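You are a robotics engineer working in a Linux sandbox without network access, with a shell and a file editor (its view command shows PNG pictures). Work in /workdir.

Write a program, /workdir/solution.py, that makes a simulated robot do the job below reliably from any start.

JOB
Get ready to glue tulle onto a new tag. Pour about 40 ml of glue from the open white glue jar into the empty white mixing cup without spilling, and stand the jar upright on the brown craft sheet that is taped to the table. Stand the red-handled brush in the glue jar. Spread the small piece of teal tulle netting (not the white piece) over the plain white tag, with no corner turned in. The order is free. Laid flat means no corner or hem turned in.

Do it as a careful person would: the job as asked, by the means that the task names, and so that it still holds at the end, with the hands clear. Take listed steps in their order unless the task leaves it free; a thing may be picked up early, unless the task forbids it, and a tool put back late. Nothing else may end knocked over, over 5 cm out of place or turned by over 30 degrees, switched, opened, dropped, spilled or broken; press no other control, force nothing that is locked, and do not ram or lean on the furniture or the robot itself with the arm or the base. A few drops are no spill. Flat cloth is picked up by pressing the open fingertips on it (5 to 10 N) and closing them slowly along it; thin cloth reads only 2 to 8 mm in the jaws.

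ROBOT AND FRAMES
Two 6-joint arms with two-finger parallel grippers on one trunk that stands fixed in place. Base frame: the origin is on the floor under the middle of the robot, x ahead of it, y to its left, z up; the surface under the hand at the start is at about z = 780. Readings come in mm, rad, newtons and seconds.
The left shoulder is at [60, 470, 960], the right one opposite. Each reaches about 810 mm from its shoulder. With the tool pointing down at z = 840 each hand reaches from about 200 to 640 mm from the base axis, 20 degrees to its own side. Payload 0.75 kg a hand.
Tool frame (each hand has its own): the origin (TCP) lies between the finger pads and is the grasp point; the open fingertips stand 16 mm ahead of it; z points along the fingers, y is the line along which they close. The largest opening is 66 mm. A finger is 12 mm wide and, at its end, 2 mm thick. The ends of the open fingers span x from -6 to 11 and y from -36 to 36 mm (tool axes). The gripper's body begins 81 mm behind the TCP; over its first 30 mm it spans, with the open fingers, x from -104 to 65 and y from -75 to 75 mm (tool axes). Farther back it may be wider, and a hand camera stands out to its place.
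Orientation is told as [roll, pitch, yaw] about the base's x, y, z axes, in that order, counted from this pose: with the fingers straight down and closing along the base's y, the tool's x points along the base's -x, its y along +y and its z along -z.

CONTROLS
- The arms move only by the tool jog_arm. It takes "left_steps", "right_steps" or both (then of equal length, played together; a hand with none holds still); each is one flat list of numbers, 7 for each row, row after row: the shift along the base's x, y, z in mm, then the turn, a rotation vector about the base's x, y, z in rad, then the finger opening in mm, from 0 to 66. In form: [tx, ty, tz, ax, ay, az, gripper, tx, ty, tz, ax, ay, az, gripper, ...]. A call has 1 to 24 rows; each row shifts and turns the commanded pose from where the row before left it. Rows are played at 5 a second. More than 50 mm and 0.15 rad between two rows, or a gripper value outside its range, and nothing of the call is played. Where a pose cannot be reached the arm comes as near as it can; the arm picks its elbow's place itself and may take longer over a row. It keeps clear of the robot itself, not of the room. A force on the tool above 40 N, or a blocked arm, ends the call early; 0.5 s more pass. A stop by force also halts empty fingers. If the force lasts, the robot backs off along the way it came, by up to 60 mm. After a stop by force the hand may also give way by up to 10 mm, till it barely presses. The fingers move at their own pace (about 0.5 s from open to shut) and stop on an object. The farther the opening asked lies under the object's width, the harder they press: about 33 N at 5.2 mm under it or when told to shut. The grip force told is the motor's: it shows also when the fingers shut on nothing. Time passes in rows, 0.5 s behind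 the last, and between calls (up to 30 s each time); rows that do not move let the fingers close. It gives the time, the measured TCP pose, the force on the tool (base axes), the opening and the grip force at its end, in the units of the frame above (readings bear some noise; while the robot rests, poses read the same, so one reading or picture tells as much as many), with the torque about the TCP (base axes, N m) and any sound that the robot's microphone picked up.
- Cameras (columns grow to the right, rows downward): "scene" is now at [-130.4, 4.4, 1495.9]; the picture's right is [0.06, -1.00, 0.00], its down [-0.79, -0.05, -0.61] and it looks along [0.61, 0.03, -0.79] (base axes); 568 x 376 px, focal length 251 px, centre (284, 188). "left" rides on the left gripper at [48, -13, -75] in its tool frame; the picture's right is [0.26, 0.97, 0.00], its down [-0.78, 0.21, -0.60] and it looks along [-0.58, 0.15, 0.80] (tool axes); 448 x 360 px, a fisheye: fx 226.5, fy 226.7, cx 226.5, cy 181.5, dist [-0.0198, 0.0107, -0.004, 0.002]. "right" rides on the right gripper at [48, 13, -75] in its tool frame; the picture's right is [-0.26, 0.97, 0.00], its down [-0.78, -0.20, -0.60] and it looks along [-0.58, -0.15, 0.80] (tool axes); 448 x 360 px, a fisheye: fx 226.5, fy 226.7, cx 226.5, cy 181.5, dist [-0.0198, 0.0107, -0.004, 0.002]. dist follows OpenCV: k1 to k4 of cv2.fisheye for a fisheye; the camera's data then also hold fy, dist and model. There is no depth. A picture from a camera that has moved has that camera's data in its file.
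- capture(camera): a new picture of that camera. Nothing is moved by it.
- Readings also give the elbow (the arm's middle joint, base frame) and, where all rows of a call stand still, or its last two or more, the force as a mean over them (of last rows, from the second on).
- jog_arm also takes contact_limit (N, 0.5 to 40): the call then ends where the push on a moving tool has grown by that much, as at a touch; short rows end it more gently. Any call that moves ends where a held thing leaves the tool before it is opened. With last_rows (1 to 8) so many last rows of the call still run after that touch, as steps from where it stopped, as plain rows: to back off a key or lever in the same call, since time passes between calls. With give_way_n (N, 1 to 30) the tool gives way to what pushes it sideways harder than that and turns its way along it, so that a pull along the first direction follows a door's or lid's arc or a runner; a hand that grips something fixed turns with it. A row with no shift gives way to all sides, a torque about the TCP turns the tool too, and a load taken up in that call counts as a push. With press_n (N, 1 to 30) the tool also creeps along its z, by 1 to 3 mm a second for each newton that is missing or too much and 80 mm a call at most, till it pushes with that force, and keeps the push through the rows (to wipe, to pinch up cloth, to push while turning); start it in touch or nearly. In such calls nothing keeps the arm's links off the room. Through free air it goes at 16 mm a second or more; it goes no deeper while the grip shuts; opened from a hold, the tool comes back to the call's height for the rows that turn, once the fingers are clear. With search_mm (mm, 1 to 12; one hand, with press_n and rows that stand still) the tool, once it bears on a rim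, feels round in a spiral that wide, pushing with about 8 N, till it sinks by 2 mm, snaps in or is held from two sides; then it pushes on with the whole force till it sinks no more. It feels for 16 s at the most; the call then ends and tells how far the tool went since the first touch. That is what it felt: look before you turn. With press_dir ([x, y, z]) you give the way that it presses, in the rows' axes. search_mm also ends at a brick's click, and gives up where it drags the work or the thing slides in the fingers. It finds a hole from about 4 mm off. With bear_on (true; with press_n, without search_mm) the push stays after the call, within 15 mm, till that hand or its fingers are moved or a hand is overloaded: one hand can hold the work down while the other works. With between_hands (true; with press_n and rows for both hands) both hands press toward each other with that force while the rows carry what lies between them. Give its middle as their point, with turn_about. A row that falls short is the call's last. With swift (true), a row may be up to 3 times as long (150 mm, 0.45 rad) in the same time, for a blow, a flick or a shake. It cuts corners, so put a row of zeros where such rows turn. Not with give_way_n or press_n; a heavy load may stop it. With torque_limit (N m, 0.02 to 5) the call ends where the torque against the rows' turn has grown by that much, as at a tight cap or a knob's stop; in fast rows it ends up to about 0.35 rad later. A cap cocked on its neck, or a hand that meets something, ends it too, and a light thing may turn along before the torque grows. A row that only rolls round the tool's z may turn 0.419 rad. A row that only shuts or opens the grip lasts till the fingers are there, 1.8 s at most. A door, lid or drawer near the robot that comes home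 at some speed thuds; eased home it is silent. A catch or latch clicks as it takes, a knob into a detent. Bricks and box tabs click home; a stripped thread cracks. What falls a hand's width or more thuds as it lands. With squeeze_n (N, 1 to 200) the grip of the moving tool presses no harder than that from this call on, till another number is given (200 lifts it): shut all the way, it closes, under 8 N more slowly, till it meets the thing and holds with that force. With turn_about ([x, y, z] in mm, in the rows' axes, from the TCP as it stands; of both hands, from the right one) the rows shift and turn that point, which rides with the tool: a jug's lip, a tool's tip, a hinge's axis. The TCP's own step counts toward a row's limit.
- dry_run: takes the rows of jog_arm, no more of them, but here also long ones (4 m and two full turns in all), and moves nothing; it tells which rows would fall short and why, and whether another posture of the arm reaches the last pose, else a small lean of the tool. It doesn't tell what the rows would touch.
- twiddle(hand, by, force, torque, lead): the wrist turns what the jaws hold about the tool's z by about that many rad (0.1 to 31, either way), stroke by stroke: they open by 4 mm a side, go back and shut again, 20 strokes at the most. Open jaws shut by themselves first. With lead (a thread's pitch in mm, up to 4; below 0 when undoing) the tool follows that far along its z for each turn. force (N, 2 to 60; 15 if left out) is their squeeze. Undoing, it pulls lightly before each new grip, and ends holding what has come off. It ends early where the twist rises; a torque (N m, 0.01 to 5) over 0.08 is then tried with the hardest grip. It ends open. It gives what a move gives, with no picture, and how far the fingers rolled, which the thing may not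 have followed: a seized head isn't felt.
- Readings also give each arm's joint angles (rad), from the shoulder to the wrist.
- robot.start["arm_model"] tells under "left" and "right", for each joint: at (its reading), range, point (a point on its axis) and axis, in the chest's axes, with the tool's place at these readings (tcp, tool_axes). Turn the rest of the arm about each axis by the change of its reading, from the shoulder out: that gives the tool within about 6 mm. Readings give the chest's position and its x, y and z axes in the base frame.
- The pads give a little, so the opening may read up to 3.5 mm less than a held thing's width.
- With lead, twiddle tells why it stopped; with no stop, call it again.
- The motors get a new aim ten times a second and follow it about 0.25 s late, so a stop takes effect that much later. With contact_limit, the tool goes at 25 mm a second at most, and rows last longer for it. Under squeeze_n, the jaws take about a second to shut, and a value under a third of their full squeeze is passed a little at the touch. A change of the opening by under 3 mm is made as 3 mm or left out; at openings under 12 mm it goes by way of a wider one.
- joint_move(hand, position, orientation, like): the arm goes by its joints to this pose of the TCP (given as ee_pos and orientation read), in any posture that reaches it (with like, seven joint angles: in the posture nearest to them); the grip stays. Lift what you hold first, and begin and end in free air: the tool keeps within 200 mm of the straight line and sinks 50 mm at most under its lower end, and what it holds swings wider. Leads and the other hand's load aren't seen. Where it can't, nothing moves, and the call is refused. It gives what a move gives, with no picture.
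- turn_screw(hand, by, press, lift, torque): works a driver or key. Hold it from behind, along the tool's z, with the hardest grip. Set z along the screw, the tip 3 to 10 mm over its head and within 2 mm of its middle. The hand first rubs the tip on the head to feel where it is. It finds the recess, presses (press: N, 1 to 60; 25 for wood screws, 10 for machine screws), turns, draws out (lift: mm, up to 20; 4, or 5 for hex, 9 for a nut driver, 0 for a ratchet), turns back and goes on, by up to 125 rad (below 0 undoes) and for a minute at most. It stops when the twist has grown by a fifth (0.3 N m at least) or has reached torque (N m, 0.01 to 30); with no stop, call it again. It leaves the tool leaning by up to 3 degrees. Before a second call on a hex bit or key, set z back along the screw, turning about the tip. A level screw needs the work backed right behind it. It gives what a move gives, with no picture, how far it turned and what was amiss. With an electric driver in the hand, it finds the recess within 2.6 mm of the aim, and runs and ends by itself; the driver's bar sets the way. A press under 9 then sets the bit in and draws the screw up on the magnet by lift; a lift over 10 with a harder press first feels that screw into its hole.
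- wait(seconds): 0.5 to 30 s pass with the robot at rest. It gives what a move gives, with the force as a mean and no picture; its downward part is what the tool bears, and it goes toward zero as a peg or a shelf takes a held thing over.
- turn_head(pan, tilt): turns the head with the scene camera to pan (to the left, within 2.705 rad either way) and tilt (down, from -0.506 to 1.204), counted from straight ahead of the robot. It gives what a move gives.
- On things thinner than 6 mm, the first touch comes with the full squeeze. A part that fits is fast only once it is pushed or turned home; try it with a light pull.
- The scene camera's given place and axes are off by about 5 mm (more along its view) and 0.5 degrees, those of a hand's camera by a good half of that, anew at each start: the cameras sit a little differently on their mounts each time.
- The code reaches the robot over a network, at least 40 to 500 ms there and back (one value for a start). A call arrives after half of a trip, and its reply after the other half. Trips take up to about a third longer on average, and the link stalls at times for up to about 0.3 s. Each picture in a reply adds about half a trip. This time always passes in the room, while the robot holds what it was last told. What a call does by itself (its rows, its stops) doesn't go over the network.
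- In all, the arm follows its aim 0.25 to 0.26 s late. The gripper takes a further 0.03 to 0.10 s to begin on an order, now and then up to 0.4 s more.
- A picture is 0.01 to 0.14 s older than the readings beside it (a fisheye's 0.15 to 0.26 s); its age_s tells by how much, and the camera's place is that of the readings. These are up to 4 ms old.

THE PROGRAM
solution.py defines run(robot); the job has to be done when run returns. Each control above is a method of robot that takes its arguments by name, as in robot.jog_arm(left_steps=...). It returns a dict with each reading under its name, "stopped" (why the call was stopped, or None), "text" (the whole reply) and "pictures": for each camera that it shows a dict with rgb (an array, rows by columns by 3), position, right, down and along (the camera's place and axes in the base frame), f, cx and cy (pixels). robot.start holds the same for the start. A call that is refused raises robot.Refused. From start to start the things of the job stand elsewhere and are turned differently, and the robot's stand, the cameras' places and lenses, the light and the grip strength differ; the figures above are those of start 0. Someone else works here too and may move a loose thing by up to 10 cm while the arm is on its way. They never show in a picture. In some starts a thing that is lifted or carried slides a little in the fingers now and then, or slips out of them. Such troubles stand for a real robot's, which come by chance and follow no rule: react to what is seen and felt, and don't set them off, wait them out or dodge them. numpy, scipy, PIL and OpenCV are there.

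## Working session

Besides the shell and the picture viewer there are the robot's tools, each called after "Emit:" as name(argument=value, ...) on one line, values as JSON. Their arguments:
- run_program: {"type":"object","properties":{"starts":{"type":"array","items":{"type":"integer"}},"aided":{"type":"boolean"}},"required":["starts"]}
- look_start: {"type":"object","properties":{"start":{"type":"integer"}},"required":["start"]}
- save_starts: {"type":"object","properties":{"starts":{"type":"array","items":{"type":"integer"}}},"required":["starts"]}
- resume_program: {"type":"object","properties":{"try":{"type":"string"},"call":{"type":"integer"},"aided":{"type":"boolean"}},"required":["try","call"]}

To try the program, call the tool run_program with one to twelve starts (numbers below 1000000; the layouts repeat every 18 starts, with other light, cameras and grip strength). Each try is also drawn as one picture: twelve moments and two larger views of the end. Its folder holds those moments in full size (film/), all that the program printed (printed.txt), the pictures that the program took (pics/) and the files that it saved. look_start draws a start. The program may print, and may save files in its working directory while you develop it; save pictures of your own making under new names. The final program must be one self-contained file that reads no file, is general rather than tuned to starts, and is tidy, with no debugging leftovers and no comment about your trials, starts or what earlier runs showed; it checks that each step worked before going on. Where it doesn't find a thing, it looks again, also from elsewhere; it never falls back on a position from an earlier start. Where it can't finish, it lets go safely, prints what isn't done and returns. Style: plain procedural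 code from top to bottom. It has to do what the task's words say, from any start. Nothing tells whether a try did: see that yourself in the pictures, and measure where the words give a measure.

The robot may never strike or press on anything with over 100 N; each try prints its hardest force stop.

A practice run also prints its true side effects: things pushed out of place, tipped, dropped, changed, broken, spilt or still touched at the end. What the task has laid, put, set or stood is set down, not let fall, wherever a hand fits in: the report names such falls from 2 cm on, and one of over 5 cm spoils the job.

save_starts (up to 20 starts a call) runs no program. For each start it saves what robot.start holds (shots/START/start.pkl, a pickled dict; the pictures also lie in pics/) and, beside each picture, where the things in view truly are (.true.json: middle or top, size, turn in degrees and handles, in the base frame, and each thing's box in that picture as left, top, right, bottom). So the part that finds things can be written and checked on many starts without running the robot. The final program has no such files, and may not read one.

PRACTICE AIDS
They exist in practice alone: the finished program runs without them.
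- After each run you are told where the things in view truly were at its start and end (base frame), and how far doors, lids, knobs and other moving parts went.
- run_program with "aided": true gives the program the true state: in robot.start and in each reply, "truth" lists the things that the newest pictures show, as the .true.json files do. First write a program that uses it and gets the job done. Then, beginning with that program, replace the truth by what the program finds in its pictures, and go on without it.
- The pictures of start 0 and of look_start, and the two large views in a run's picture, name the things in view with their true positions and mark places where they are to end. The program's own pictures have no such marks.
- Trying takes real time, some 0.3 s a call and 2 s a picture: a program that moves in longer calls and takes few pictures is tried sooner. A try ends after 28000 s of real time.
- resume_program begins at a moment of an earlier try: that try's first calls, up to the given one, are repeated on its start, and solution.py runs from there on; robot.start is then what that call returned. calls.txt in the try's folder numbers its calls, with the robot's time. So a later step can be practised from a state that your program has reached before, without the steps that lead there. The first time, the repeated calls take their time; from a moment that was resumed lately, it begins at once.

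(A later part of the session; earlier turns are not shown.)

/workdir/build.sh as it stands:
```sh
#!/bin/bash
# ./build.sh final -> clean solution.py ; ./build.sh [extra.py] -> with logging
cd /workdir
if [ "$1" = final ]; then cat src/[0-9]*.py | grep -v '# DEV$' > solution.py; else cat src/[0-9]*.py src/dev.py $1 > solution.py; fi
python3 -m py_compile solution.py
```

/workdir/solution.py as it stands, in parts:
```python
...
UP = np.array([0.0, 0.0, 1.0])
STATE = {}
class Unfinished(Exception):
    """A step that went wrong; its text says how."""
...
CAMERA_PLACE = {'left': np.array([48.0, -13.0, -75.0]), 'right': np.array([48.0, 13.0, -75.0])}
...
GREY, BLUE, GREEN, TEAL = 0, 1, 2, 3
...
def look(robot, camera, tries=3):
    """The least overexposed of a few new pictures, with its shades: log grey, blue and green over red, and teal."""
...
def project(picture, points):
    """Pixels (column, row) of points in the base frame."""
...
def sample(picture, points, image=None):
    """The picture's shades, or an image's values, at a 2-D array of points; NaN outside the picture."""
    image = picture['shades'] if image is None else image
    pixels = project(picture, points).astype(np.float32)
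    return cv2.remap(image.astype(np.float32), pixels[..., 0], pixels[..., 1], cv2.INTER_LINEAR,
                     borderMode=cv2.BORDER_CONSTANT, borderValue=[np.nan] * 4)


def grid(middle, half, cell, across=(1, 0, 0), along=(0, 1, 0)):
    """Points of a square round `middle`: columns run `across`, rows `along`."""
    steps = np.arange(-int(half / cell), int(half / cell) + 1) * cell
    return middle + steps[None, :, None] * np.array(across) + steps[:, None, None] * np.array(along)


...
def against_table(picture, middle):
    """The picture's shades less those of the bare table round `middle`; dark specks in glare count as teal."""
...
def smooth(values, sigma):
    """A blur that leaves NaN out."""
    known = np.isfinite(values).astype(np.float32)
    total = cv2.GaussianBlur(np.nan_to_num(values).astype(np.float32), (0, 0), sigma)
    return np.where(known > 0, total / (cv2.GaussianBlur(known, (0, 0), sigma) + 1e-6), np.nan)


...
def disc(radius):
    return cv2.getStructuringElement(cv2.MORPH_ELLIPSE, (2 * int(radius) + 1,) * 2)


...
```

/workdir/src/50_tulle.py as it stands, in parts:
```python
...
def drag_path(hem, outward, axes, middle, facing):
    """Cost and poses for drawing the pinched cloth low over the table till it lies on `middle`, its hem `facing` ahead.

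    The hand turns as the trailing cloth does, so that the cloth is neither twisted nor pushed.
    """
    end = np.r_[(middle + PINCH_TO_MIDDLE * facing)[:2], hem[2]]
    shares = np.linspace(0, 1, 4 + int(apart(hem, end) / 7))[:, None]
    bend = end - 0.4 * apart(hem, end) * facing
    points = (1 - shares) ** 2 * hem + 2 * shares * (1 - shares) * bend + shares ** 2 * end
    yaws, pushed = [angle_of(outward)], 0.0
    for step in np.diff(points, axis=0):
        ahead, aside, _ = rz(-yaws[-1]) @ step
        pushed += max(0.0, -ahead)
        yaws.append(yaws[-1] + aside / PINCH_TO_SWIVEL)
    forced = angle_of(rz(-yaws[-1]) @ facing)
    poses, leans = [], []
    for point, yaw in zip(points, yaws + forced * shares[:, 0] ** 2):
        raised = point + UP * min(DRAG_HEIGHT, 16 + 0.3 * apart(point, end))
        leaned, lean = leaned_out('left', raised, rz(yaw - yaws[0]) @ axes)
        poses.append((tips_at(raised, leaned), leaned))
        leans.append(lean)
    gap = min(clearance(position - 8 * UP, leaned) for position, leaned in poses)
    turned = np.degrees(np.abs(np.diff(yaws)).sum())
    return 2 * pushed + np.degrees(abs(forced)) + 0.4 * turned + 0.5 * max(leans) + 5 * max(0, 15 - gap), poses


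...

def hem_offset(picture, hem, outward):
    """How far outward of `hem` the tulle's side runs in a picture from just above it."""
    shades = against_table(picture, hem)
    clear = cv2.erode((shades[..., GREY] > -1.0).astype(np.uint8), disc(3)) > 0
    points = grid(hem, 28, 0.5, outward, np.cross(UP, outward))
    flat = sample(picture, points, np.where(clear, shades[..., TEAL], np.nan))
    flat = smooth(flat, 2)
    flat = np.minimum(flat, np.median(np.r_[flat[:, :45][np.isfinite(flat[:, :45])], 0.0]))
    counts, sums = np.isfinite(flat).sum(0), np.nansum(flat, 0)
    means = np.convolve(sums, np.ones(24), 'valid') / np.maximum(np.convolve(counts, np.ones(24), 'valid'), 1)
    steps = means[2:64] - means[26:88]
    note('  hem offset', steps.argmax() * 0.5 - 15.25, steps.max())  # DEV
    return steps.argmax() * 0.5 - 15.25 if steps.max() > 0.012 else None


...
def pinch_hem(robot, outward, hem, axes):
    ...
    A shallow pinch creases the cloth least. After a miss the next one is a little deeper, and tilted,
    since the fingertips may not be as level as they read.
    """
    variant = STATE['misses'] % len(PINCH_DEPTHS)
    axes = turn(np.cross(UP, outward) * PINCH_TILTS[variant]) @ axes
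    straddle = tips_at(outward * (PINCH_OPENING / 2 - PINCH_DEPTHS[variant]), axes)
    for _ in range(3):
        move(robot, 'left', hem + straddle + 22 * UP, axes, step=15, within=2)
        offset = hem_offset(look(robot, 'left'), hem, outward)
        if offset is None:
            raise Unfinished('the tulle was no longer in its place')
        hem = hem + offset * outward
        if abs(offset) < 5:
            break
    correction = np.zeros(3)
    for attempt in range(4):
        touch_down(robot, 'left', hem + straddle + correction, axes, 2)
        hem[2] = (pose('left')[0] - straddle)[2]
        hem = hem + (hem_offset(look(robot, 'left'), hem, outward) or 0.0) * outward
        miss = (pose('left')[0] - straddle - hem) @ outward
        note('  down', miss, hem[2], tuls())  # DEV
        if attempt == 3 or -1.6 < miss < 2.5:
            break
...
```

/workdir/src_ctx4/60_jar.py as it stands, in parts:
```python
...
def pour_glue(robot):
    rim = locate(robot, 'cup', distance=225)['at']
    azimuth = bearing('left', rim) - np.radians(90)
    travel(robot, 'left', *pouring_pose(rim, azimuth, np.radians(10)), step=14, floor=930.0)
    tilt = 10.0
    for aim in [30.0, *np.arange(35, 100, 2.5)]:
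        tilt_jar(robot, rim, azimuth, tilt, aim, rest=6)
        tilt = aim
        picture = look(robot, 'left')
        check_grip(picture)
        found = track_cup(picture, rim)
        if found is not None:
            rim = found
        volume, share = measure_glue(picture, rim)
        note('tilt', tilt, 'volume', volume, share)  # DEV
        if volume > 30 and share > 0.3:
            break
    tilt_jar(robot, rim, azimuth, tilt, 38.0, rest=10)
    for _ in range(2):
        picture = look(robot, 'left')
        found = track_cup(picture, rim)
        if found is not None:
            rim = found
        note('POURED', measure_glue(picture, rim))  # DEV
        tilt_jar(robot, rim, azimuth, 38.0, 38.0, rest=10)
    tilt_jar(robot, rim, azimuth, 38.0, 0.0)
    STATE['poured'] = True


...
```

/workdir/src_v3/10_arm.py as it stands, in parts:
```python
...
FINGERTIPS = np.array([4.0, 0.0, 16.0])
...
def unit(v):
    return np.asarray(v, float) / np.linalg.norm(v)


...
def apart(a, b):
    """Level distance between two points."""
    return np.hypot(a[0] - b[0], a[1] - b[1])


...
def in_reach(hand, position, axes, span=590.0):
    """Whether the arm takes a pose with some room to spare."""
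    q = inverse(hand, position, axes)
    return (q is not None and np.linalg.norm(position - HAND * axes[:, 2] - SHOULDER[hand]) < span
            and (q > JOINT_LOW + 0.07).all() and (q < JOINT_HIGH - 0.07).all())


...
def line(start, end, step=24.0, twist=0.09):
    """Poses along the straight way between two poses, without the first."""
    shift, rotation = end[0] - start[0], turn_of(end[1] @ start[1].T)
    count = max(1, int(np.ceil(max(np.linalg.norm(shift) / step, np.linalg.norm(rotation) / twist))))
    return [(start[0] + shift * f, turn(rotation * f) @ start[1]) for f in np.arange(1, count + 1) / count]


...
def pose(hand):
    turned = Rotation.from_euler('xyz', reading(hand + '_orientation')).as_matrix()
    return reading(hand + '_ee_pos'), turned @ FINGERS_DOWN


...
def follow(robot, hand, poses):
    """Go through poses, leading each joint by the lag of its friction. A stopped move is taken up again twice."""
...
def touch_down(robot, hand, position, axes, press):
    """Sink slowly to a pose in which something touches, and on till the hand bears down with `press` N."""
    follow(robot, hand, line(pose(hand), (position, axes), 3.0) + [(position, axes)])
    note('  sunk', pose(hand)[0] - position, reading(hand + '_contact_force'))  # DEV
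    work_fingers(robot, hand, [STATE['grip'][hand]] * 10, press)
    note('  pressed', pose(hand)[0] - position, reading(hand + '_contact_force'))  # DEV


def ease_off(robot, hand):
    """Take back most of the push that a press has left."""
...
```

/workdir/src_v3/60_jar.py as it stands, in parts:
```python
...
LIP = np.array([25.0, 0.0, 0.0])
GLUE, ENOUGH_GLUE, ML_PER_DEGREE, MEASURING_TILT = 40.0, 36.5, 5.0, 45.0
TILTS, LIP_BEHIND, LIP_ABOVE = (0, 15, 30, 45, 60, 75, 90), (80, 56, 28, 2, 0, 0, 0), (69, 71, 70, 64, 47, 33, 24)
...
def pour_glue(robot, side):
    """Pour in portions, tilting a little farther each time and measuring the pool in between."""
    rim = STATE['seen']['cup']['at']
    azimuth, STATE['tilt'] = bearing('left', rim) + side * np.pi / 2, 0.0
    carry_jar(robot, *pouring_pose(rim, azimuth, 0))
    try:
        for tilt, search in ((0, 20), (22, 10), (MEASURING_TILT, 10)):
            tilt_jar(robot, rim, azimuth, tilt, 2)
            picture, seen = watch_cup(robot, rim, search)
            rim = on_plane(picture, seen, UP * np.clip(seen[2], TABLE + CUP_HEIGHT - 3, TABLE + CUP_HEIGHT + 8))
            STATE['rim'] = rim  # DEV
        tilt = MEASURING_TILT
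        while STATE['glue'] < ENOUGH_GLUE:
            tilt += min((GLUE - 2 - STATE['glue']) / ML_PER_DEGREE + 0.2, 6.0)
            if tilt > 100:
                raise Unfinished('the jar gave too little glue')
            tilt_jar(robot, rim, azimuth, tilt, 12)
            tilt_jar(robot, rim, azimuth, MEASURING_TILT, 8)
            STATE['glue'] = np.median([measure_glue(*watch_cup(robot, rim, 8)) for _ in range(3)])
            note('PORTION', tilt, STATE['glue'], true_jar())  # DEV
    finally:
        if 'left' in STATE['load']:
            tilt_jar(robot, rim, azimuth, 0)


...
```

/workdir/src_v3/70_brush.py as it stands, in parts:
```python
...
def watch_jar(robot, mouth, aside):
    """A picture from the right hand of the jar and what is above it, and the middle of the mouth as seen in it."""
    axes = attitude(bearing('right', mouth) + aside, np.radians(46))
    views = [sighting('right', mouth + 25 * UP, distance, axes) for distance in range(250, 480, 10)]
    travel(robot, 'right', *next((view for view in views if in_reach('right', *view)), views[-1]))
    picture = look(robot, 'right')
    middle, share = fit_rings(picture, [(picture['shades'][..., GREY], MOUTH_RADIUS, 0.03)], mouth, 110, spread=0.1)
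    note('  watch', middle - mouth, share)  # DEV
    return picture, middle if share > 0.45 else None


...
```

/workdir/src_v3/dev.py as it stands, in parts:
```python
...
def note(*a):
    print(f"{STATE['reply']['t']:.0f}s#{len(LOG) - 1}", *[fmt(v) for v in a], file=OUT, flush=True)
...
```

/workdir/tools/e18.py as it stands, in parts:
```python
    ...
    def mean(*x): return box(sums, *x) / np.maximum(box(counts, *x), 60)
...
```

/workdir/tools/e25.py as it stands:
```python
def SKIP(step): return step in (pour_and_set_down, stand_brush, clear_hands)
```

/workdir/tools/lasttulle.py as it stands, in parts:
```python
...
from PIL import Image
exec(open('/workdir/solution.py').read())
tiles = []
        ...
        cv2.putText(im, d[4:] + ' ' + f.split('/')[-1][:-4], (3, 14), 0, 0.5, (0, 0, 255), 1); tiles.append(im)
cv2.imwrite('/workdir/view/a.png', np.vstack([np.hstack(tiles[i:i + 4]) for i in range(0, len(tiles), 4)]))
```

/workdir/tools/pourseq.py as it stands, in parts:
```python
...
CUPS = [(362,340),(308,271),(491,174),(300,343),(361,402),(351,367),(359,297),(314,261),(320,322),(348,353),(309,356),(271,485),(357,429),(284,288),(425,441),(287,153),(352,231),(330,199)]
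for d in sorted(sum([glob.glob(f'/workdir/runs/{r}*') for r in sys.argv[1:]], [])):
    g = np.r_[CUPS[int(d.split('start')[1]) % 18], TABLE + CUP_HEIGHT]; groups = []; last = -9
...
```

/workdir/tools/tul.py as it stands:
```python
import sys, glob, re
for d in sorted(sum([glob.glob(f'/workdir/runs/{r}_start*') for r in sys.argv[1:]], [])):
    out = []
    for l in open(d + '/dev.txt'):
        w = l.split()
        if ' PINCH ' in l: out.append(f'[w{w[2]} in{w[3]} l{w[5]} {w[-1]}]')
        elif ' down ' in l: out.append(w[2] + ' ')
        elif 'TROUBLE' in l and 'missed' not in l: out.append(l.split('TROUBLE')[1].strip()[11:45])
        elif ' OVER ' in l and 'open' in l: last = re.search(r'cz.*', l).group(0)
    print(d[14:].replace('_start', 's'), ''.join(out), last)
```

```bash
cd /workdir; python3 - <<'E'
def sub(p, old, new):
    s=open(p).read(); assert s.count(old)==1,(p,old,s.count(old)); open(p,'w').write(s.replace(old,new))
sub('src/10_arm.py','''    """Sink slowly to a pose in which something touches, and on till the hand bears down with `press` N."""
    follow(robot, hand, line(pose(hand), (position, axes), 3.0) + [(position, axes)])
''','''    """Sink slowly to a pose in which something touches, and on till the hand bears down with `press` N.

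    Each stage of the way starts from the readings, and so makes up for what friction took from the one before.
    """
    for stage in position + np.outer((12, 5, 0), UP):
        if pose(hand)[0][2] > stage[2] + 1:
            follow(robot, hand, line(pose(hand), (stage, axes), 3.0) + [(stage, axes)])
''')
s=open('src/50_tulle.py').read()
old=s[s.index('def hem_offset'):s.index("    flat = np.minimum(flat")]
sub('src/50_tulle.py',old,'''def teal_round(picture, hem, outward, half):
    """How teal the table is round a hem, in cells of 0.5 mm: columns run outward, rows along the hem."""
    shades = against_table(picture, hem)
    clear = cv2.erode((shades[..., GREY] > -1.0).astype(np.uint8), disc(3)) > 0
    points = grid(hem, half, 0.5, outward, np.cross(UP, outward))
    return smooth(sample(picture, points, np.where(clear, shades[..., TEAL], np.nan)), 2)


def hem_middle(picture, hem, outward):
    """The middle of the tulle's side that runs through `hem`, by how far the teal reaches either way."""
    strip = teal_round(picture, hem, outward, 55)[:, 84:104]
    level = np.median(np.r_[strip[60:160][np.isfinite(strip[60:160])], 0.03])
    votes = np.nan_to_num(np.clip(strip / max(level, 0.01), 0, 1) - 0.5).mean(1)
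    shifts = np.arange(-20, 20.5, 0.5)
    scores = np.convolve(votes, np.ones(141), 'valid') - 0.1 * np.abs(shifts)
    note('  hem middle', shifts[scores.argmax()])  # DEV
    return hem + shifts[scores.argmax()] * np.cross(UP, outward)


def hem_offset(picture, hem, outward):
    """How far outward of `hem` the tulle's side runs in a picture from just above it."""
    flat = teal_round(picture, hem, outward, 28)
''')
sub('src/50_tulle.py','''        offset = hem_offset(look(robot, 'left'), hem, outward)
        if offset is None:
            raise Unfinished('the tulle was no longer in its place')
        hem = hem + offset * outward
        if abs(offset) < 5:
            break
''','''        picture = look(robot, 'left')
        offset = hem_offset(picture, hem, outward)
        if offset is None:
            raise Unfinished('the tulle was no longer in its place')
        last, hem = hem, hem_middle(picture, hem + offset * outward, outward)
        if apart(hem, last) < 6:
            break
''')
sub('src/60_jar.py','40.0, 36.5, 5.0, 45.0','40.0, 37.5, 5.0, 45.0')
sub('src/60_jar.py',"tilt += min((GLUE - 2 - STATE['glue']) / ML_PER_DEGREE + 0.2, 6.0)","tilt += np.clip((GLUE - LAST_PORTION - STATE['glue']) / ML_PER_DEGREE, 0.5, 6.0)")
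sub('src/60_jar.py',"GLUE, ENOUGH_GLUE, ML_PER_DEGREE, MEASURING_TILT = 40.0, 37.5, 5.0, 45.0","GLUE, ENOUGH_GLUE, LAST_PORTION, ML_PER_DEGREE, MEASURING_TILT = 40.0, 37.5, 5.0, 5.0, 45.0")
sub('src/70_brush.py',"if in_reach('right', *view)), views[-1]))","if in_reach('right', *view, 570)), views[-1]))")
E
./build.sh final; cat > tools/hemmid.py <<'E'
import sys,glob,json,numpy as np,cv2
from PIL import Image
exec(open('/workdir/solution.py').read())
STATE.update(mount={},seen={})
class R:
    def __init__(s,p): s.p=p
    def capture(s,camera): return dict(pictures={camera:s.p})
tiles=[]
for d in sorted(sum([glob.glob(f'/workdir/runs/{r}*') for r in sys.argv[1:]], [])):
    for f in sorted(glob.glob(f'{d}/pics/*_left.json')):
        p=json.load(open(f))
        if p['position'][2]>925: continue
        for k in ('position','right','down','along'): p[k]=np.array(p[k])
        Cb=np.array([p['right'],p['down'],p['along']]).T; Ct=np.array([[0.26,0.97,0],[-0.78,0.21,-0.60],[-0.58,0.15,0.80]]).T
        A=Rotation.from_matrix(Cb@np.linalg.inv(Ct)).as_matrix(); tip=p['position']-A@CAMERA_PLACE['left']+A@FINGERTIPS
        if not 795<tip[2]<812: continue
        p['rgb']=np.array(Image.open(f[:-5]+'.png').convert('RGB')); pic=look(R(p),'left',1)
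        o=unit(A[:,1]*[1,1,0]*np.sign(A[1,1])); hem=np.r_[tip[:2],781.]; al=np.cross(UP,o)
        h=hem_middle(pic,hem+(hem_offset(pic,hem,o) or 0)*o,o)
        g=grid(hem,60,0.5,al,o)[60:160]; px=project(p,g).astype(np.float32)
        im=cv2.remap(p['rgb'][...,::-1].copy(),px[...,0],px[...,1],cv2.INTER_CUBIC)
        for s in (-35,0,35): cv2.circle(im,(int(120+2*((h-hem)@al+s)),int(60+2*(h-hem)@o)),2,(0,0,255),-1)
        cv2.putText(im,f'{d.split("start")[1]} {(h-hem)@al:.0f}',(3,94),0,0.5,(0,0,255),1); tiles.append(im); break
tiles+= [tiles[-1]*0]*(-len(tiles)%5)
cv2.imwrite('/workdir/view/a.png',np.vstack([np.hstack(tiles[i:i+5]) for i in range(0,len(tiles),5)]))
E
python3 tools/hemmid.py 033 035 036 037
```

```text
(no output)
```

View /workdir/view/a.png

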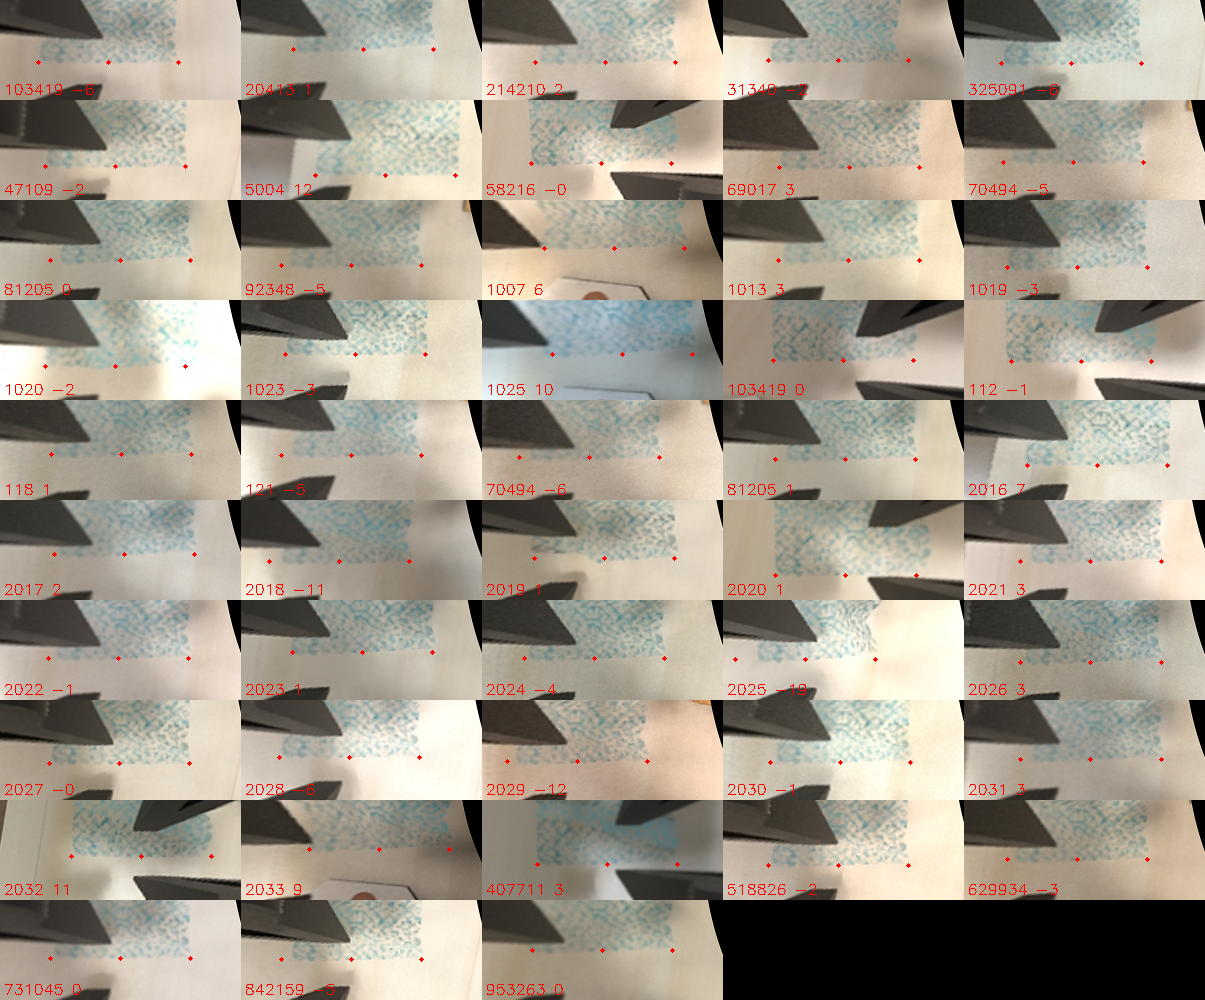

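```bash
cd /workdir; ./build.sh tools/e25.py
```

```text
(no output)
```

Emit:
run_program(starts=[2018,2019,2024,2025,2029,2030,2032,2033,1025,31340], aided=true)

```text
start 2018: the program ran to its end; ended at 150 s after 84 calls; force stops 0; side effects: none; picture: runs/039_start2018/film.png
truly, at the start (base frame, mm): glue jar middle [502.0, 291.0, 822.0], turned -167.0 degrees; mixing cup middle [491.0, 174.0, 805.0], turned 109.0 degrees; craft sheet top [740.0, 70.0, 780.0], turned -90.0 degrees; glue brush middle [338.0, -55.0, 785.0], turned -90.0 degrees; tulle piece middle [490.0, -51.0, 783.0], its own corners [[450.0, -20.0, 780.0], [461.0, -92.0, 781.0], [530.0, -84.0, 781.0], [518.0, -9.0, 782.0]], 99% lying open; white chipboard tag top [451.0, 74.0, 781.0], turned -76.0 degrees; white chipboard tag middle [451.0, 74.0, 781.0], turned -76.0 degrees; tulle piece middle [688.0, 291.0, 783.0], its own corners [[625.0, 336.0, 781.0], [628.0, 239.0, 781.0], [750.0, 238.0, 781.0], [747.0, 345.0, 782.0]], 92% lying open
truly, at the end (base frame, mm): glue jar middle [502.0, 291.0, 822.0], turned -167.0 degrees; mixing cup middle [491.0, 174.0, 805.0], turned 109.0 degrees; glue brush middle [338.0, -55.0, 785.0], turned -90.0 degrees; tulle piece middle [452.0, 74.0, 785.0], its own corners [[405.0, 90.0, 783.0], [437.0, 27.0, 781.0], [501.0, 56.0, 782.0], [460.0, 121.0, 783.0]], 96% lying open; white chipboard tag top [451.0, 74.0, 781.0], turned -76.0 degrees; white chipboard tag middle [451.0, 74.0, 781.0], turned -76.0 degrees; decorated tag middle [735.0, 49.0, 792.0], turned -87.0 degrees; tulle piece middle [688.0, 291.0, 783.0], its own corners [[625.0, 336.0, 781.0], [628.0, 239.0, 781.0], [750.0, 238.0, 781.0], [747.0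, 345.0, 782.0]], 92% lying open; paper towel middle [689.0, -199.0, 782.0], its own corners [[661.0, -116.0, 782.0], [611.0, -238.0, 781.0], [718.0, -282.0, 780.0], [768.0, -160.0, 781.0]], 100% lying open; glue jar lid middle [827.0, -75.0, 787.0], turned -90.0 degrees; brown chipboard tag middle [650.0, 430.0, 781.0], turned -87.0 degrees; heat tool middle [647.0, -479.0, 805.0], turned -65.0 degrees

start 2019: the program ran to its end; ended at 146 s after 89 calls; force stops 0; side effects: none; picture: runs/039_start2019/film.png
truly, at the start (base frame, mm): glue jar middle [483.0, 422.0, 822.0], turned -56.0 degrees; mixing cup middle [300.0, 343.0, 805.0], turned -153.0 degrees; craft sheet top [690.0, -30.0, 780.0], turned -90.0 degrees; glue brush middle [288.0, -155.0, 785.0], turned -90.0 degrees; tulle piece middle [440.0, -151.0, 783.0], its own corners [[400.0, -120.0, 780.0], [411.0, -192.0, 781.0], [480.0, -184.0, 781.0], [468.0, -109.0, 782.0]], 99% lying open; white chipboard tag top [353.0, 182.0, 781.0], turned 12.0 degrees; white chipboard tag middle [353.0, 182.0, 781.0], turned 12.0 degrees; brown chipboard tag middle [600.0, 330.0, 781.0], turned -87.0 degrees; grey chipboard tag middle [600.0, 530.0, 781.0], turned -88.0 degrees; tulle piece middle [638.0, 191.0, 783.0], its own corners [[575.0, 236.0, 781.0], [578.0, 138.0, 781.0], [700.0, 138.0, 781.0], [697.0, 245.0, 782.0]], 92% lying open; thanks stamp middle [740.0, 425.0, 793.0], turned -93.0 degrees; dream stamp middle [750.0, 335.0, 793.0], turned -84.0 degrees; embosser lever middle [668.0, 720.0, 862.0], turned to -28.0 degrees (shut -28.0, open 0.0)
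truly, at the end (base frame, mm): glue jar middle [483.0, 422.0, 822.0], turned -56.0 degrees; mixing cup middle [300.0, 343.0, 805.0], turned -153.0 degrees; craft sheet top [690.0, -30.0, 780.0], turned -90.0 degrees; glue brush middle [288.0, -155.0, 785.0], turned -90.0 degrees; tulle piece middle [352.0, 181.0, 785.0], its own corners [[310.0, 209.0, 782.0], [325.0, 139.0, 783.0], [393.0, 150.0, 783.0], [376.0, 225.0, 785.0]], 98% lying open; white chipboard tag top [353.0, 182.0, 781.0], turned 12.0 degrees; white chipboard tag middle [353.0, 182.0, 781.0], turned 12.0 degrees; tulle piece middle [638.0, 191.0, 783.0], its own corners [[575.0, 236.0, 781.0], [578.0, 138.0, 781.0], [700.0, 138.0, 781.0], [697.0, 245.0, 782.0]], 92% lying open; brown chipboard tag middle [600.0, 330.0, 781.0], turned -87.0 degrees; decorated tag middle [685.0, -51.0, 792.0], turned -87.0 degrees; heat tool middle [597.0, -579.0, 805.0], turned -65.0 degrees; dream stamp middle [750.0, 335.0, 793.0], turned -84.0 degrees; grey chipboard tag middle [600.0, 530.0, 781.0], turned -88.0 degrees
truly, parts that move: embosser lever turns from -28 (shut) to 0 (open) degrees: -28 at the start, -28 to -28 on the way, -28 at the end

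start 2024: the program ran to its end; ended at 97 s after 46 calls; force stops 0; side effects: none; picture: runs/039_start2024/film.png
truly, at the start (base frame, mm): glue jar middle [487.0, 345.0, 822.0], turned 70.0 degrees; mixing cup middle [320.0, 322.0, 805.0], turned -117.0 degrees; craft sheet top [740.0, 120.0, 780.0], turned -90.0 degrees; glue brush middle [338.0, -5.0, 785.0], turned -90.0 degrees; tulle piece middle [490.0, -1.0, 783.0], its own corners [[450.0, 30.0, 780.0], [461.0, -42.0, 781.0], [530.0, -34.0, 781.0], [518.0, 41.0, 782.0]], 99% lying open; white chipboard tag top [419.0, 120.0, 781.0], turned -44.0 degrees; heat tool middle [647.0, -429.0, 805.0], turned -65.0 degrees; white chipboard tag middle [419.0, 120.0, 781.0], turned -44.0 degrees; brown chipboard tag middle [650.0, 480.0, 781.0], turned -87.0 degrees; tulle piece middle [688.0, 341.0, 783.0], its own corners [[625.0, 386.0, 781.0], [628.0, 289.0, 781.0], [750.0, 288.0, 781.0], [747.0, 395.0, 782.0]], 92% lying open; sponge middle [765.0, -430.0, 796.0]
truly, at the end (base frame, mm): glue jar middle [487.0, 345.0, 822.0], turned 70.0 degrees; mixing cup middle [320.0, 322.0, 805.0], turned -117.0 degrees; glue brush middle [338.0, -5.0, 785.0], turned -90.0 degrees; tulle piece middle [419.0, 114.0, 785.0], its own corners [[369.0, 110.0, 782.0], [426.0, 65.0, 780.0], [471.0, 118.0, 783.0], [408.0, 161.0, 792.0]], 97% lying open; white chipboard tag top [419.0, 120.0, 781.0], turned -44.0 degrees; white chipboard tag middle [419.0, 120.0, 781.0], turned -44.0 degrees; decorated tag middle [735.0, 99.0, 792.0], turned -87.0 degrees; tulle piece middle [688.0, 341.0, 783.0], its own corners [[625.0, 386.0, 781.0], [628.0, 289.0, 781.0], [750.0, 288.0, 781.0], [747.0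, 395.0, 782.0]], 92% lying open; paper towel middle [689.0, -149.0, 782.0], its own corners [[661.0, -66.0, 782.0], [611.0, -188.0, 781.0], [718.0, -232.0, 780.0], [768.0, -110.0, 781.0]], 100% lying open; brown chipboard tag middle [650.0, 480.0, 781.0], turned -87.0 degrees; heat tool middle [647.0, -429.0, 805.0], turned -65.0 degrees; glue jar lid middle [827.0, -25.0, 787.0], turned -90.0 degrees

start 2025: the program ran to its end; ended at 103 s after 69 calls; force stops 0; side effects: none; picture: runs/039_start2025/film.png
truly, at the start (base frame, mm): glue jar middle [499.0, 396.0, 822.0], turned -91.0 degrees; mixing cup middle [348.0, 353.0, 805.0], turned -27.0 degrees; craft sheet top [740.0, 70.0, 780.0], turned -90.0 degrees; glue brush middle [338.0, -55.0, 785.0], turned -90.0 degrees; tulle piece middle [490.0, -51.0, 783.0], its own corners [[450.0, -20.0, 780.0], [461.0, -92.0, 781.0], [530.0, -84.0, 781.0], [518.0, -9.0, 782.0]], 99% lying open; white chipboard tag top [455.0, 140.0, 781.0], turned -141.0 degrees; heat tool middle [647.0, -479.0, 805.0], turned -65.0 degrees; sponge middle [765.0, -480.0, 796.0]
truly, at the end (base frame, mm): glue jar middle [499.0, 396.0, 822.0], turned -91.0 degrees; mixing cup middle [348.0, 353.0, 805.0], turned -27.0 degrees; craft sheet top [740.0, 70.0, 780.0], turned -90.0 degrees; glue brush middle [338.0, -55.0, 785.0], turned -90.0 degrees; tulle piece middle [456.0, 130.0, 784.0], its own corners [[409.0, 148.0, 783.0], [438.0, 83.0, 782.0], [503.0, 108.0, 783.0], [471.0, 178.0, 785.0]], 100% lying open; white chipboard tag top [455.0, 140.0, 781.0], turned -141.0 degrees; white chipboard tag middle [455.0, 140.0, 781.0], turned -141.0 degrees; tulle piece middle [688.0, 291.0, 783.0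], its own corners [[625.0, 336.0, 781.0], [628.0, 239.0, 781.0], [750.0, 238.0, 781.0], [747.0, 345.0, 782.0]], 92% lying open; decorated tag middle [735.0, 49.0, 792.0], turned -87.0 degrees; brown chipboard tag middle [650.0, 430.0, 781.0], turned -87.0 degrees; paper towel middle [689.0, -199.0, 782.0], its own corners [[661.0, -116.0, 782.0], [611.0, -238.0, 781.0], [718.0, -282.0, 780.0], [768.0, -160.0, 781.0]], 100% lying open; glue jar lid middle [827.0, -75.0, 787.0], turned -90.0 degrees; heat tool middle [647.0, -479.0, 805.0], turned -65.0 degrees

start 2029: the program ran to its end; ended at 81 s after 61 calls; force stops 0; side effects: none; picture: runs/039_start2029/film.png
truly, at the start (base frame, mm): glue jar middle [421.0, 244.0, 822.0], turned -7.0 degrees; mixing cup middle [284.0, 288.0, 805.0], turned 35.0 degrees; craft sheet top [690.0, 70.0, 780.0], turned -90.0 degrees; glue brush middle [288.0, -55.0, 785.0], turned -90.0 degrees; tulle piece middle [440.0, -51.0, 783.0], its own corners [[400.0, -20.0, 780.0], [411.0, -92.0, 781.0], [480.0, -84.0, 781.0], [468.0, -9.0, 782.0]], 99% lying open; white chipboard tag top [343.0, 151.0, 781.0], turned 95.0 degrees; heat tool switch middle [602.0, -490.0, 834.0], slid to 0.0 (shut 0.0, open 10.0); heat tool middle [597.0, -479.0, 805.0], turned -65.0 degrees; white chipboard tag middle [343.0, 151.0, 781.0], turned 95.0 degrees; sponge middle [715.0, -480.0, 796.0]; paper towel middle [639.0, -199.0, 782.0], its own corners [[611.0, -116.0, 782.0], [561.0, -238.0, 781.0], [668.0, -282.0, 780.0], [718.0, -160.0, 781.0]], 100% lying open
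truly, at the end (base frame, mm): glue jar middle [421.0, 244.0, 822.0], turned -7.0 degrees; mixing cup middle [284.0, 288.0, 805.0], turned 35.0 degrees; craft sheet top [690.0, 70.0, 780.0], turned -90.0 degrees; glue brush middle [288.0, -55.0, 785.0], turned -90.0 degrees; tulle piece middle [341.0, 149.0, 786.0], its own corners [[295.0, 168.0, 795.0], [324.0, 102.0, 781.0], [388.0, 129.0, 782.0], [350.0, 191.0, 804.0]], 94% lying open; white chipboard tag top [343.0, 151.0, 781.0], turned 95.0 degrees; white chipboard tag middle [343.0, 151.0, 781.0], turned 95.0 degrees; tulle piece middle [638.0, 291.0, 783.0], its own corners [[575.0, 336.0, 781.0], [578.0, 239.0, 781.0], [700.0, 238.0, 781.0], [697.0, 345.0, 782.0]], 92% lying open; decorated tag middle [685.0, 49.0, 792.0], turned -87.0 degrees; brown chipboard tag middle [600.0, 430.0, 781.0], turned -87.0 degrees; heat tool middle [597.0, -479.0, 805.0], turned -65.0 degrees
truly, parts that move: heat tool switch slides from 0 (shut) to 10 (open) mm: 0 at the start, 0 to 0 on the way, 0 at the end

start 2030: the program ran to its end; ended at 203 s after 116 calls; force stops 0; side effects: none; picture: runs/039_start2030/film.png
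truly, at the start (base frame, mm): glue jar middle [463.0, 307.0, 822.0], turned -150.0 degrees; mixing cup middle [425.0, 441.0, 805.0], turned 167.0 degrees; craft sheet top [690.0, 70.0, 780.0], turned -90.0 degrees; glue brush middle [288.0, -55.0, 785.0], turned -90.0 degrees; tulle piece middle [440.0, -51.0, 783.0], its own corners [[400.0, -20.0, 780.0], [411.0, -92.0, 781.0], [480.0, -84.0, 781.0], [468.0, -9.0, 782.0]], 99% lying open; white chipboard tag top [330.0, 206.0, 781.0], turned 110.0 degrees; heat tool switch middle [602.0, -490.0, 834.0], slid to 0.0 (shut 0.0, open 10.0); heat tool middle [597.0, -479.0, 805.0], turned -65.0 degrees; white chipboard tag middle [330.0, 206.0, 781.0], turned 110.0 degrees; sponge middle [715.0, -480.0, 796.0]; brown chipboard tag middle [600.0, 430.0, 781.0], turned -87.0 degrees; paper towel middle [639.0, -199.0, 782.0], its own corners [[611.0, -116.0, 782.0], [561.0, -238.0, 781.0], [668.0, -282.0, 780.0], [718.0, -160.0, 781.0]], 100% lying open
truly, at the end (base frame, mm): glue jar middle [463.0, 307.0, 822.0], turned -150.0 degrees; mixing cup middle [425.0, 441.0, 805.0], turned 167.0 degrees; craft sheet top [690.0, 70.0, 780.0], turned -90.0 degrees; glue brush middle [288.0, -55.0, 785.0], turned -90.0 degrees; tulle piece middle [331.0, 200.0, 784.0], its own corners [[284.0, 218.0, 782.0], [315.0, 153.0, 781.0], [379.0, 180.0, 783.0], [344.0, 248.0, 789.0]], 100% lying open; white chipboard tag top [330.0, 206.0, 781.0], turned 110.0 degrees; white chipboard tag middle [330.0, 206.0, 781.0], turned 110.0 degrees; tulle piece middle [638.0, 291.0, 783.0], its own corners [[575.0, 336.0, 781.0], [578.0, 239.0, 781.0], [700.0, 238.0, 781.0], [697.0, 345.0, 782.0]], 92% lying open; brown chipboard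 tag middle [600.0, 430.0, 781.0], turned -87.0 degrees; decorated tag middle [685.0, 49.0, 792.0], turned -87.0 degrees; heat tool middle [597.0, -479.0, 805.0], turned -65.0 degrees
truly, parts that move: heat tool switch slides from 0 (shut) to 10 (open) mm: 0 at the start, 0 to 0 on the way, 0 at the end

start 2032: the program ran to its end; ended at 130 s after 75 calls; force stops 0; side effects: none; picture: runs/039_start2032/film.png
truly, at the start (base frame, mm): glue jar middle [463.0, 259.0, 822.0], turned 131.0 degrees; mixing cup middle [352.0, 231.0, 805.0], turned -17.0 degrees; craft sheet top [690.0, 120.0, 780.0], turned -90.0 degrees; glue brush middle [288.0, -5.0, 785.0], turned -90.0 degrees; tulle piece middle [440.0, -1.0, 783.0], its own corners [[400.0, 30.0, 780.0], [411.0, -42.0, 781.0], [480.0, -34.0, 781.0], [468.0, 41.0, 782.0]], 99% lying open; white chipboard tag top [342.0, 116.0, 781.0], turned -80.0 degrees; heat tool switch middle [602.0, -440.0, 834.0], slid to 0.0 (shut 0.0, open 10.0); heat tool middle [597.0, -429.0, 805.0], turned -65.0 degrees; sponge middle [715.0, -430.0, 796.0]; white chipboard tag middle [342.0, 116.0, 781.0], turned -80.0 degrees; brown chipboard tag middle [600.0, 480.0, 781.0], turned -87.0 degrees
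truly, at the end (base frame, mm): glue jar middle [463.0, 259.0, 822.0], turned 131.0 degrees; mixing cup middle [352.0, 231.0, 805.0], turned -17.0 degrees; glue brush middle [288.0, -5.0, 785.0], turned -90.0 degrees; tulle piece middle [336.0, 118.0, 784.0], its own corners [[288.0, 133.0, 783.0], [322.0, 71.0, 781.0], [385.0, 100.0, 783.0], [348.0, 167.0, 786.0]], 100% lying open; white chipboard tag top [342.0, 116.0, 781.0], turned -80.0 degrees; white chipboard tag middle [342.0, 116.0, 781.0], turned -80.0 degrees; decorated tag middle [685.0, 99.0, 792.0], turned -87.0 degrees; tulle piece middle [638.0, 341.0, 783.0], its own corners [[575.0, 386.0, 781.0], [578.0, 289.0, 781.0], [700.0, 288.0, 781.0], [697.0, 395.0, 782.0]], 92% lying open; heat tool middle [597.0, -429.0, 805.0], turned -65.0 degrees; paper towel middle [639.0, -149.0, 782.0], its own corners [[611.0, -66.0, 782.0], [561.0, -188.0, 781.0], [668.0, -232.0, 780.0], [718.0, -110.0, 781.0]], 100% lying open; brown chipboard tag middle [600.0, 480.0, 781.0], turned -87.0 degrees
truly, parts that move: heat tool switch slides from 0 (shut) to 10 (open) mm: 0 at the start, 0 to 0 on the way, 0 at the end

start 2033: the program ran to its end; ended at 69 s after 38 calls; force stops 0; side effects: none; picture: runs/039_start2033/film.png
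truly, at the start (base frame, mm): glue jar middle [511.0, 201.0, 822.0], turned -153.0 degrees; mixing cup middle [330.0, 199.0, 805.0], turned 33.0 degrees; craft sheet top [740.0, 70.0, 780.0], turned -90.0 degrees; glue brush middle [338.0, -55.0, 785.0], turned -90.0 degrees; tulle piece middle [490.0, -51.0, 783.0], its own corners [[450.0, -20.0, 780.0], [461.0, -92.0, 781.0], [530.0, -84.0, 781.0], [518.0, -9.0, 782.0]], 99% lying open; white chipboard tag top [488.0, 69.0, 781.0], turned -179.0 degrees; white chipboard tag middle [488.0, 69.0, 781.0], turned -179.0 degrees
truly, at the end (base frame, mm): glue jar middle [511.0, 201.0, 822.0], turned -153.0 degrees; mixing cup middle [330.0, 199.0, 805.0], turned 33.0 degrees; craft sheet top [740.0, 70.0, 780.0], turned -90.0 degrees; glue brush middle [338.0, -55.0, 785.0], turned -90.0 degrees; tulle piece middle [485.0, 69.0, 784.0], its own corners [[448.0, 104.0, 782.0], [452.0, 31.0, 782.0], [521.0, 33.0, 783.0], [514.0, 108.0, 789.0]], 95% lying open; white chipboard tag top [488.0, 69.0, 781.0], turned -179.0 degrees; white chipboard tag middle [488.0, 69.0, 781.0], turned -179.0 degrees; decorated tag middle [735.0, 49.0, 792.0], turned -87.0 degrees; tulle piece middle [688.0, 291.0, 783.0], its own corners [[625.0, 336.0, 781.0], [628.0, 238.0, 781.0], [750.0, 238.0, 781.0], [747.0, 345.0, 782.0]], 92% lying open; paper towel middle [689.0, -199.0, 782.0], its own corners [[661.0, -116.0, 782.0], [611.0, -238.0, 781.0], [717.0, -282.0, 780.0], [768.0, -160.0, 781.0]], 100% lying open; glue jar lid middle [827.0, -75.0, 787.0], turned -90.0 degrees; brown chipboard tag middle [650.0, 430.0, 781.0], turned -87.0 degrees; heat tool middle [647.0, -479.0, 805.0], turned -65.0 degrees

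start 1025: the program ran to its end; ended at 124 s after 78 calls; force stops 1, the hardest at 40 N; side effects: none; picture: runs/039_start1025/film.png
truly, at the start (base frame, mm): glue jar middle [511.0, 201.0, 822.0], turned -153.0 degrees; mixing cup middle [330.0, 199.0, 805.0], turned 33.0 degrees; craft sheet top [740.0, 70.0, 780.0], turned -90.0 degrees; glue brush middle [338.0, -55.0, 785.0], turned -90.0 degrees; tulle piece middle [490.0, -51.0, 783.0], its own corners [[450.0, -20.0, 780.0], [461.0, -92.0, 781.0], [530.0, -84.0, 781.0], [518.0, -9.0, 782.0]], 99% lying open; white chipboard tag top [488.0, 69.0, 781.0], turned -179.0 degrees; white chipboard tag middle [488.0, 69.0, 781.0], turned -179.0 degrees
truly, at the end (base frame, mm): glue jar middle [511.0, 201.0, 822.0], turned -153.0 degrees; mixing cup middle [330.0, 199.0, 805.0], turned 33.0 degrees; craft sheet top [740.0, 70.0, 780.0], turned -90.0 degrees; glue brush middle [338.0, -55.0, 785.0], turned -90.0 degrees; tulle piece middle [483.0, 70.0, 784.0], its own corners [[449.0, 108.0, 785.0], [447.0, 35.0, 782.0], [516.0, 30.0, 783.0], [517.0, 107.0, 786.0]], 99% lying open; white chipboard tag top [490.0, 68.0, 781.0], turned 180.0 degrees; white chipboard tag middle [490.0, 68.0, 781.0], turned 180.0 degrees; decorated tag middle [735.0, 49.0, 792.0], turned -87.0 degrees; tulle piece middle [688.0, 291.0, 783.0], its own corners [[625.0, 336.0, 781.0], [628.0, 238.0, 781.0], [750.0, 238.0, 781.0], [747.0, 345.0, 782.0]], 92% lying open; paper towel middle [689.0, -199.0, 782.0], its own corners [[661.0, -116.0, 782.0], [611.0, -238.0, 781.0], [717.0, -282.0, 780.0], [768.0, -160.0, 781.0]], 100% lying open; glue jar lid middle [827.0, -75.0, 787.0], turned -90.0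 degrees; brown chipboard tag middle [650.0, 430.0, 781.0], turned -87.0 degrees; heat tool middle [647.0, -479.0, 805.0], turned -65.0 degrees

start 31340: the program ran to its end; ended at 142 s after 89 calls; force stops 0; side effects: none; picture: runs/039_start31340/film.png
truly, at the start (base frame, mm): glue jar middle [502.0, 291.0, 822.0], turned -167.0 degrees; mixing cup middle [491.0, 174.0, 805.0], turned 109.0 degrees; craft sheet top [740.0, 70.0, 780.0], turned -90.0 degrees; glue brush middle [338.0, -55.0, 785.0], turned -90.0 degrees; tulle piece middle [490.0, -51.0, 783.0], its own corners [[450.0, -20.0, 780.0], [461.0, -92.0, 781.0], [530.0, -84.0, 781.0], [518.0, -9.0, 782.0]], 99% lying open; white chipboard tag top [451.0, 74.0, 781.0], turned -76.0 degrees; white chipboard tag middle [451.0, 74.0, 781.0], turned -76.0 degrees
truly, at the end (base frame, mm): glue jar middle [502.0, 291.0, 822.0], turned -167.0 degrees; mixing cup middle [491.0, 174.0, 805.0], turned 109.0 degrees; glue brush middle [338.0, -55.0, 785.0], turned -90.0 degrees; tulle piece middle [454.0, 61.0, 784.0], its own corners [[411.0, 88.0, 782.0], [427.0, 19.0, 781.0], [496.0, 31.0, 781.0], [478.0, 106.0, 785.0]], 100% lying open; white chipboard tag top [451.0, 74.0, 781.0], turned -76.0 degrees; white chipboard tag middle [451.0, 74.0, 781.0], turned -76.0 degrees; decorated tag middle [735.0, 49.0, 792.0], turned -87.0 degrees; tulle piece middle [688.0, 291.0, 783.0], its own corners [[625.0, 336.0, 781.0], [628.0, 239.0, 781.0], [750.0, 238.0, 781.0], [747.0, 345.0, 782.0]], 92% lying open; paper towel middle [689.0, -199.0, 782.0], its own corners [[661.0, -116.0, 782.0], [611.0, -238.0, 781.0], [718.0, -282.0, 780.0], [768.0, -160.0, 781.0]], 100%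 lying open; glue jar lid middle [827.0, -75.0, 787.0], turned -90.0 degrees; brown chipboard tag middle [650.0, 430.0, 781.0], turned -87.0 degrees; heat tool middle [647.0, -479.0, 805.0], turned -65.0 degrees
```

```bash
cd /workdir; python3 tools/tul.py 039; python3 tools/pinchstat.py 039; grep -E "hem|sunk|pressed|down|PINCH|lifted|laid" runs/039_start2029/dev.txt | cut -c1-110
```

```text
039s1025 -1.73 -10.2 2.39 [w0.00 in6.1 l34.0 0.99]-1.31 [w1.10 in10.5 l34.1 0.93] cz [5, 2, 3, 6] top 11.0 open 0.99 off[-2.00 -7.0]
039s2018 -5.0 -5.6 3.3 -5.1 [w1.40 in13.6 l24.0 0.93] cz [3, 1, 2, 3] top 11.0 open 0.96 off[0.97 -0.24]
039s2019 2.71 -2.68 -2.15 -2.53 [w1.20 in11.0 l4.0 0.92] cz [2, 3, 3, 5] top 12.0 open 0.98 off[-0.77 1.19]
039s2024 -4.0 -0.16 [w1.30 in8.7 l12.0 0.9] cz [2, 0, 3, 12] top 12.0 open 0.97 off[-4.3 -4.2]
039s2025 1.91 [w0.80 in6.6 l4.0 0.97] cz [3, 2, 3, 5] top 11.0 open 1.0 off[8.4 -5.5]
039s2029 -1.42 [w1.30 in9.9 l14.0 0.83] cz [15, 1, 2, 24] top 24.0 open 0.94 off[2.17 1.82]
039s2030 -6.3 -2.09 2.62 0.86 [w0.00 in7.6 l4.0 1.0]-4.4 2.48 [w0.90 in6.7 l6.5 0.95] cz [2, 1, 3, 9] top 11.0 open 1.0 off[1.11 6.0]
039s2032 3.2 -4.4 -3.6 0.36 [w0.90 in8.1 l0.00 0.95] cz [3, 1, 3, 6] top 10.0 open 1.0 off[-5.6 3.0]
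039s2033 -1.60 [w1.10 in10.1 l36.0 0.91] cz [2, 2, 3, 9] top 11.0 open 0.95 off[-0.05 -3.00]
039s31340 -4.7 -2.76 2.56 1.73 [w1.20 in6.8 l20.0 0.96] cz [2, 1, 1, 5] top 10.0 open 1.0 off[-0.23 -13.3]
039s2029    e3 al   3 in   6/ 9.9 sk -3 c 1 w1.30 [10,0,0,24] -> [15,1,2,24] 0.94
039s2033    e3 al  -9 in   8/10.1 sk -1 c 1 w1.10 [10,0,0,15] -> [2,2,3,9] 0.95
039s2018    e3 al  -7 in   7/13.6 sk -4 c 1 w1.40 [7,0,0,6] -> [3,1,2,3] 0.96
039s2024    e3 al  -1 in   6/ 8.7 sk -1 c 1 w1.30 [8,0,0,14] -> [2,0,3,12] 0.97
039s2019    e3 al  -6 in  11/11.0 sk -2 c 1 w1.20 [12,0,0,7] -> [2,3,3,5] 0.98
039s1025    e3 al  -9 in   8/10.5 sk -0 c 1 w1.10 [12,0,0,19] -> [5,2,3,6] 0.99
039s1025    e3 al -15 in   4/ 6.1 sk -6 c 1 w0.00 [0,1,1,4] -> [0,1,1,4] 0.99
039s2025    e3 al  -2 in   3/ 6.6 sk  1 c 1 w0.80 [5,1,1,9] -> [3,2,3,5] 1.0
039s2030    e3 al   1 in   8/ 6.7 sk -2 c 1 w0.90 [3,0,1,17] -> [2,1,3,9] 1.0
039s2030    e3 al   4 in   8/ 7.6 sk  2 c 1 w0.00 [1,0,1,2] -> [0,0,1,3] 1.0
039s2032    e3 al -10 in  14/ 8.1 sk -8 c-1 w0.90 [7,1,1,6] -> [3,1,3,6] 1.0
039s31340   e3 al   3 in   2/ 6.8 sk  2 c 1 w1.20 [6,1,2,9] -> [2,1,1,5] 1.0
42s#9   hem offset 1.75 0.03
42s#9   hem middle -7.5
44s#10   hem offset 0.75 0.04
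44s#10   hem middle 0.00
49s#10   sunk [-0.86 -0.24 -0.70] [9.4 -18.1 8.6]
52s#10   pressed [-0.66 -0.24 -0.80] [9.8 -16.5 8.0]
52s#11   hem offset 1.25 0.04
52s#11   down -1.42 780.2 T[441.0 -51.0 782.0] cz [0, 1, 1, 4] top 11.0 open 1.0
57s#11 PINCH 1.30 9.9 lean 14.0 T[442.0 -40.0 786.0] cz [10, 0, 0, 24] top 24.0 open 0.83
59s#11   lifted [-4.6 6.2 -4.8] T[437.0 -37.0 793.0] cz [30, 0, 1, 43] top 43.0 open 0.79
71s#11   laid T[340.0 148.0 788.0] cz [18, 1, 2, 32] top 32.0 open 0.87 [-6.5 8.9 4.2]
```

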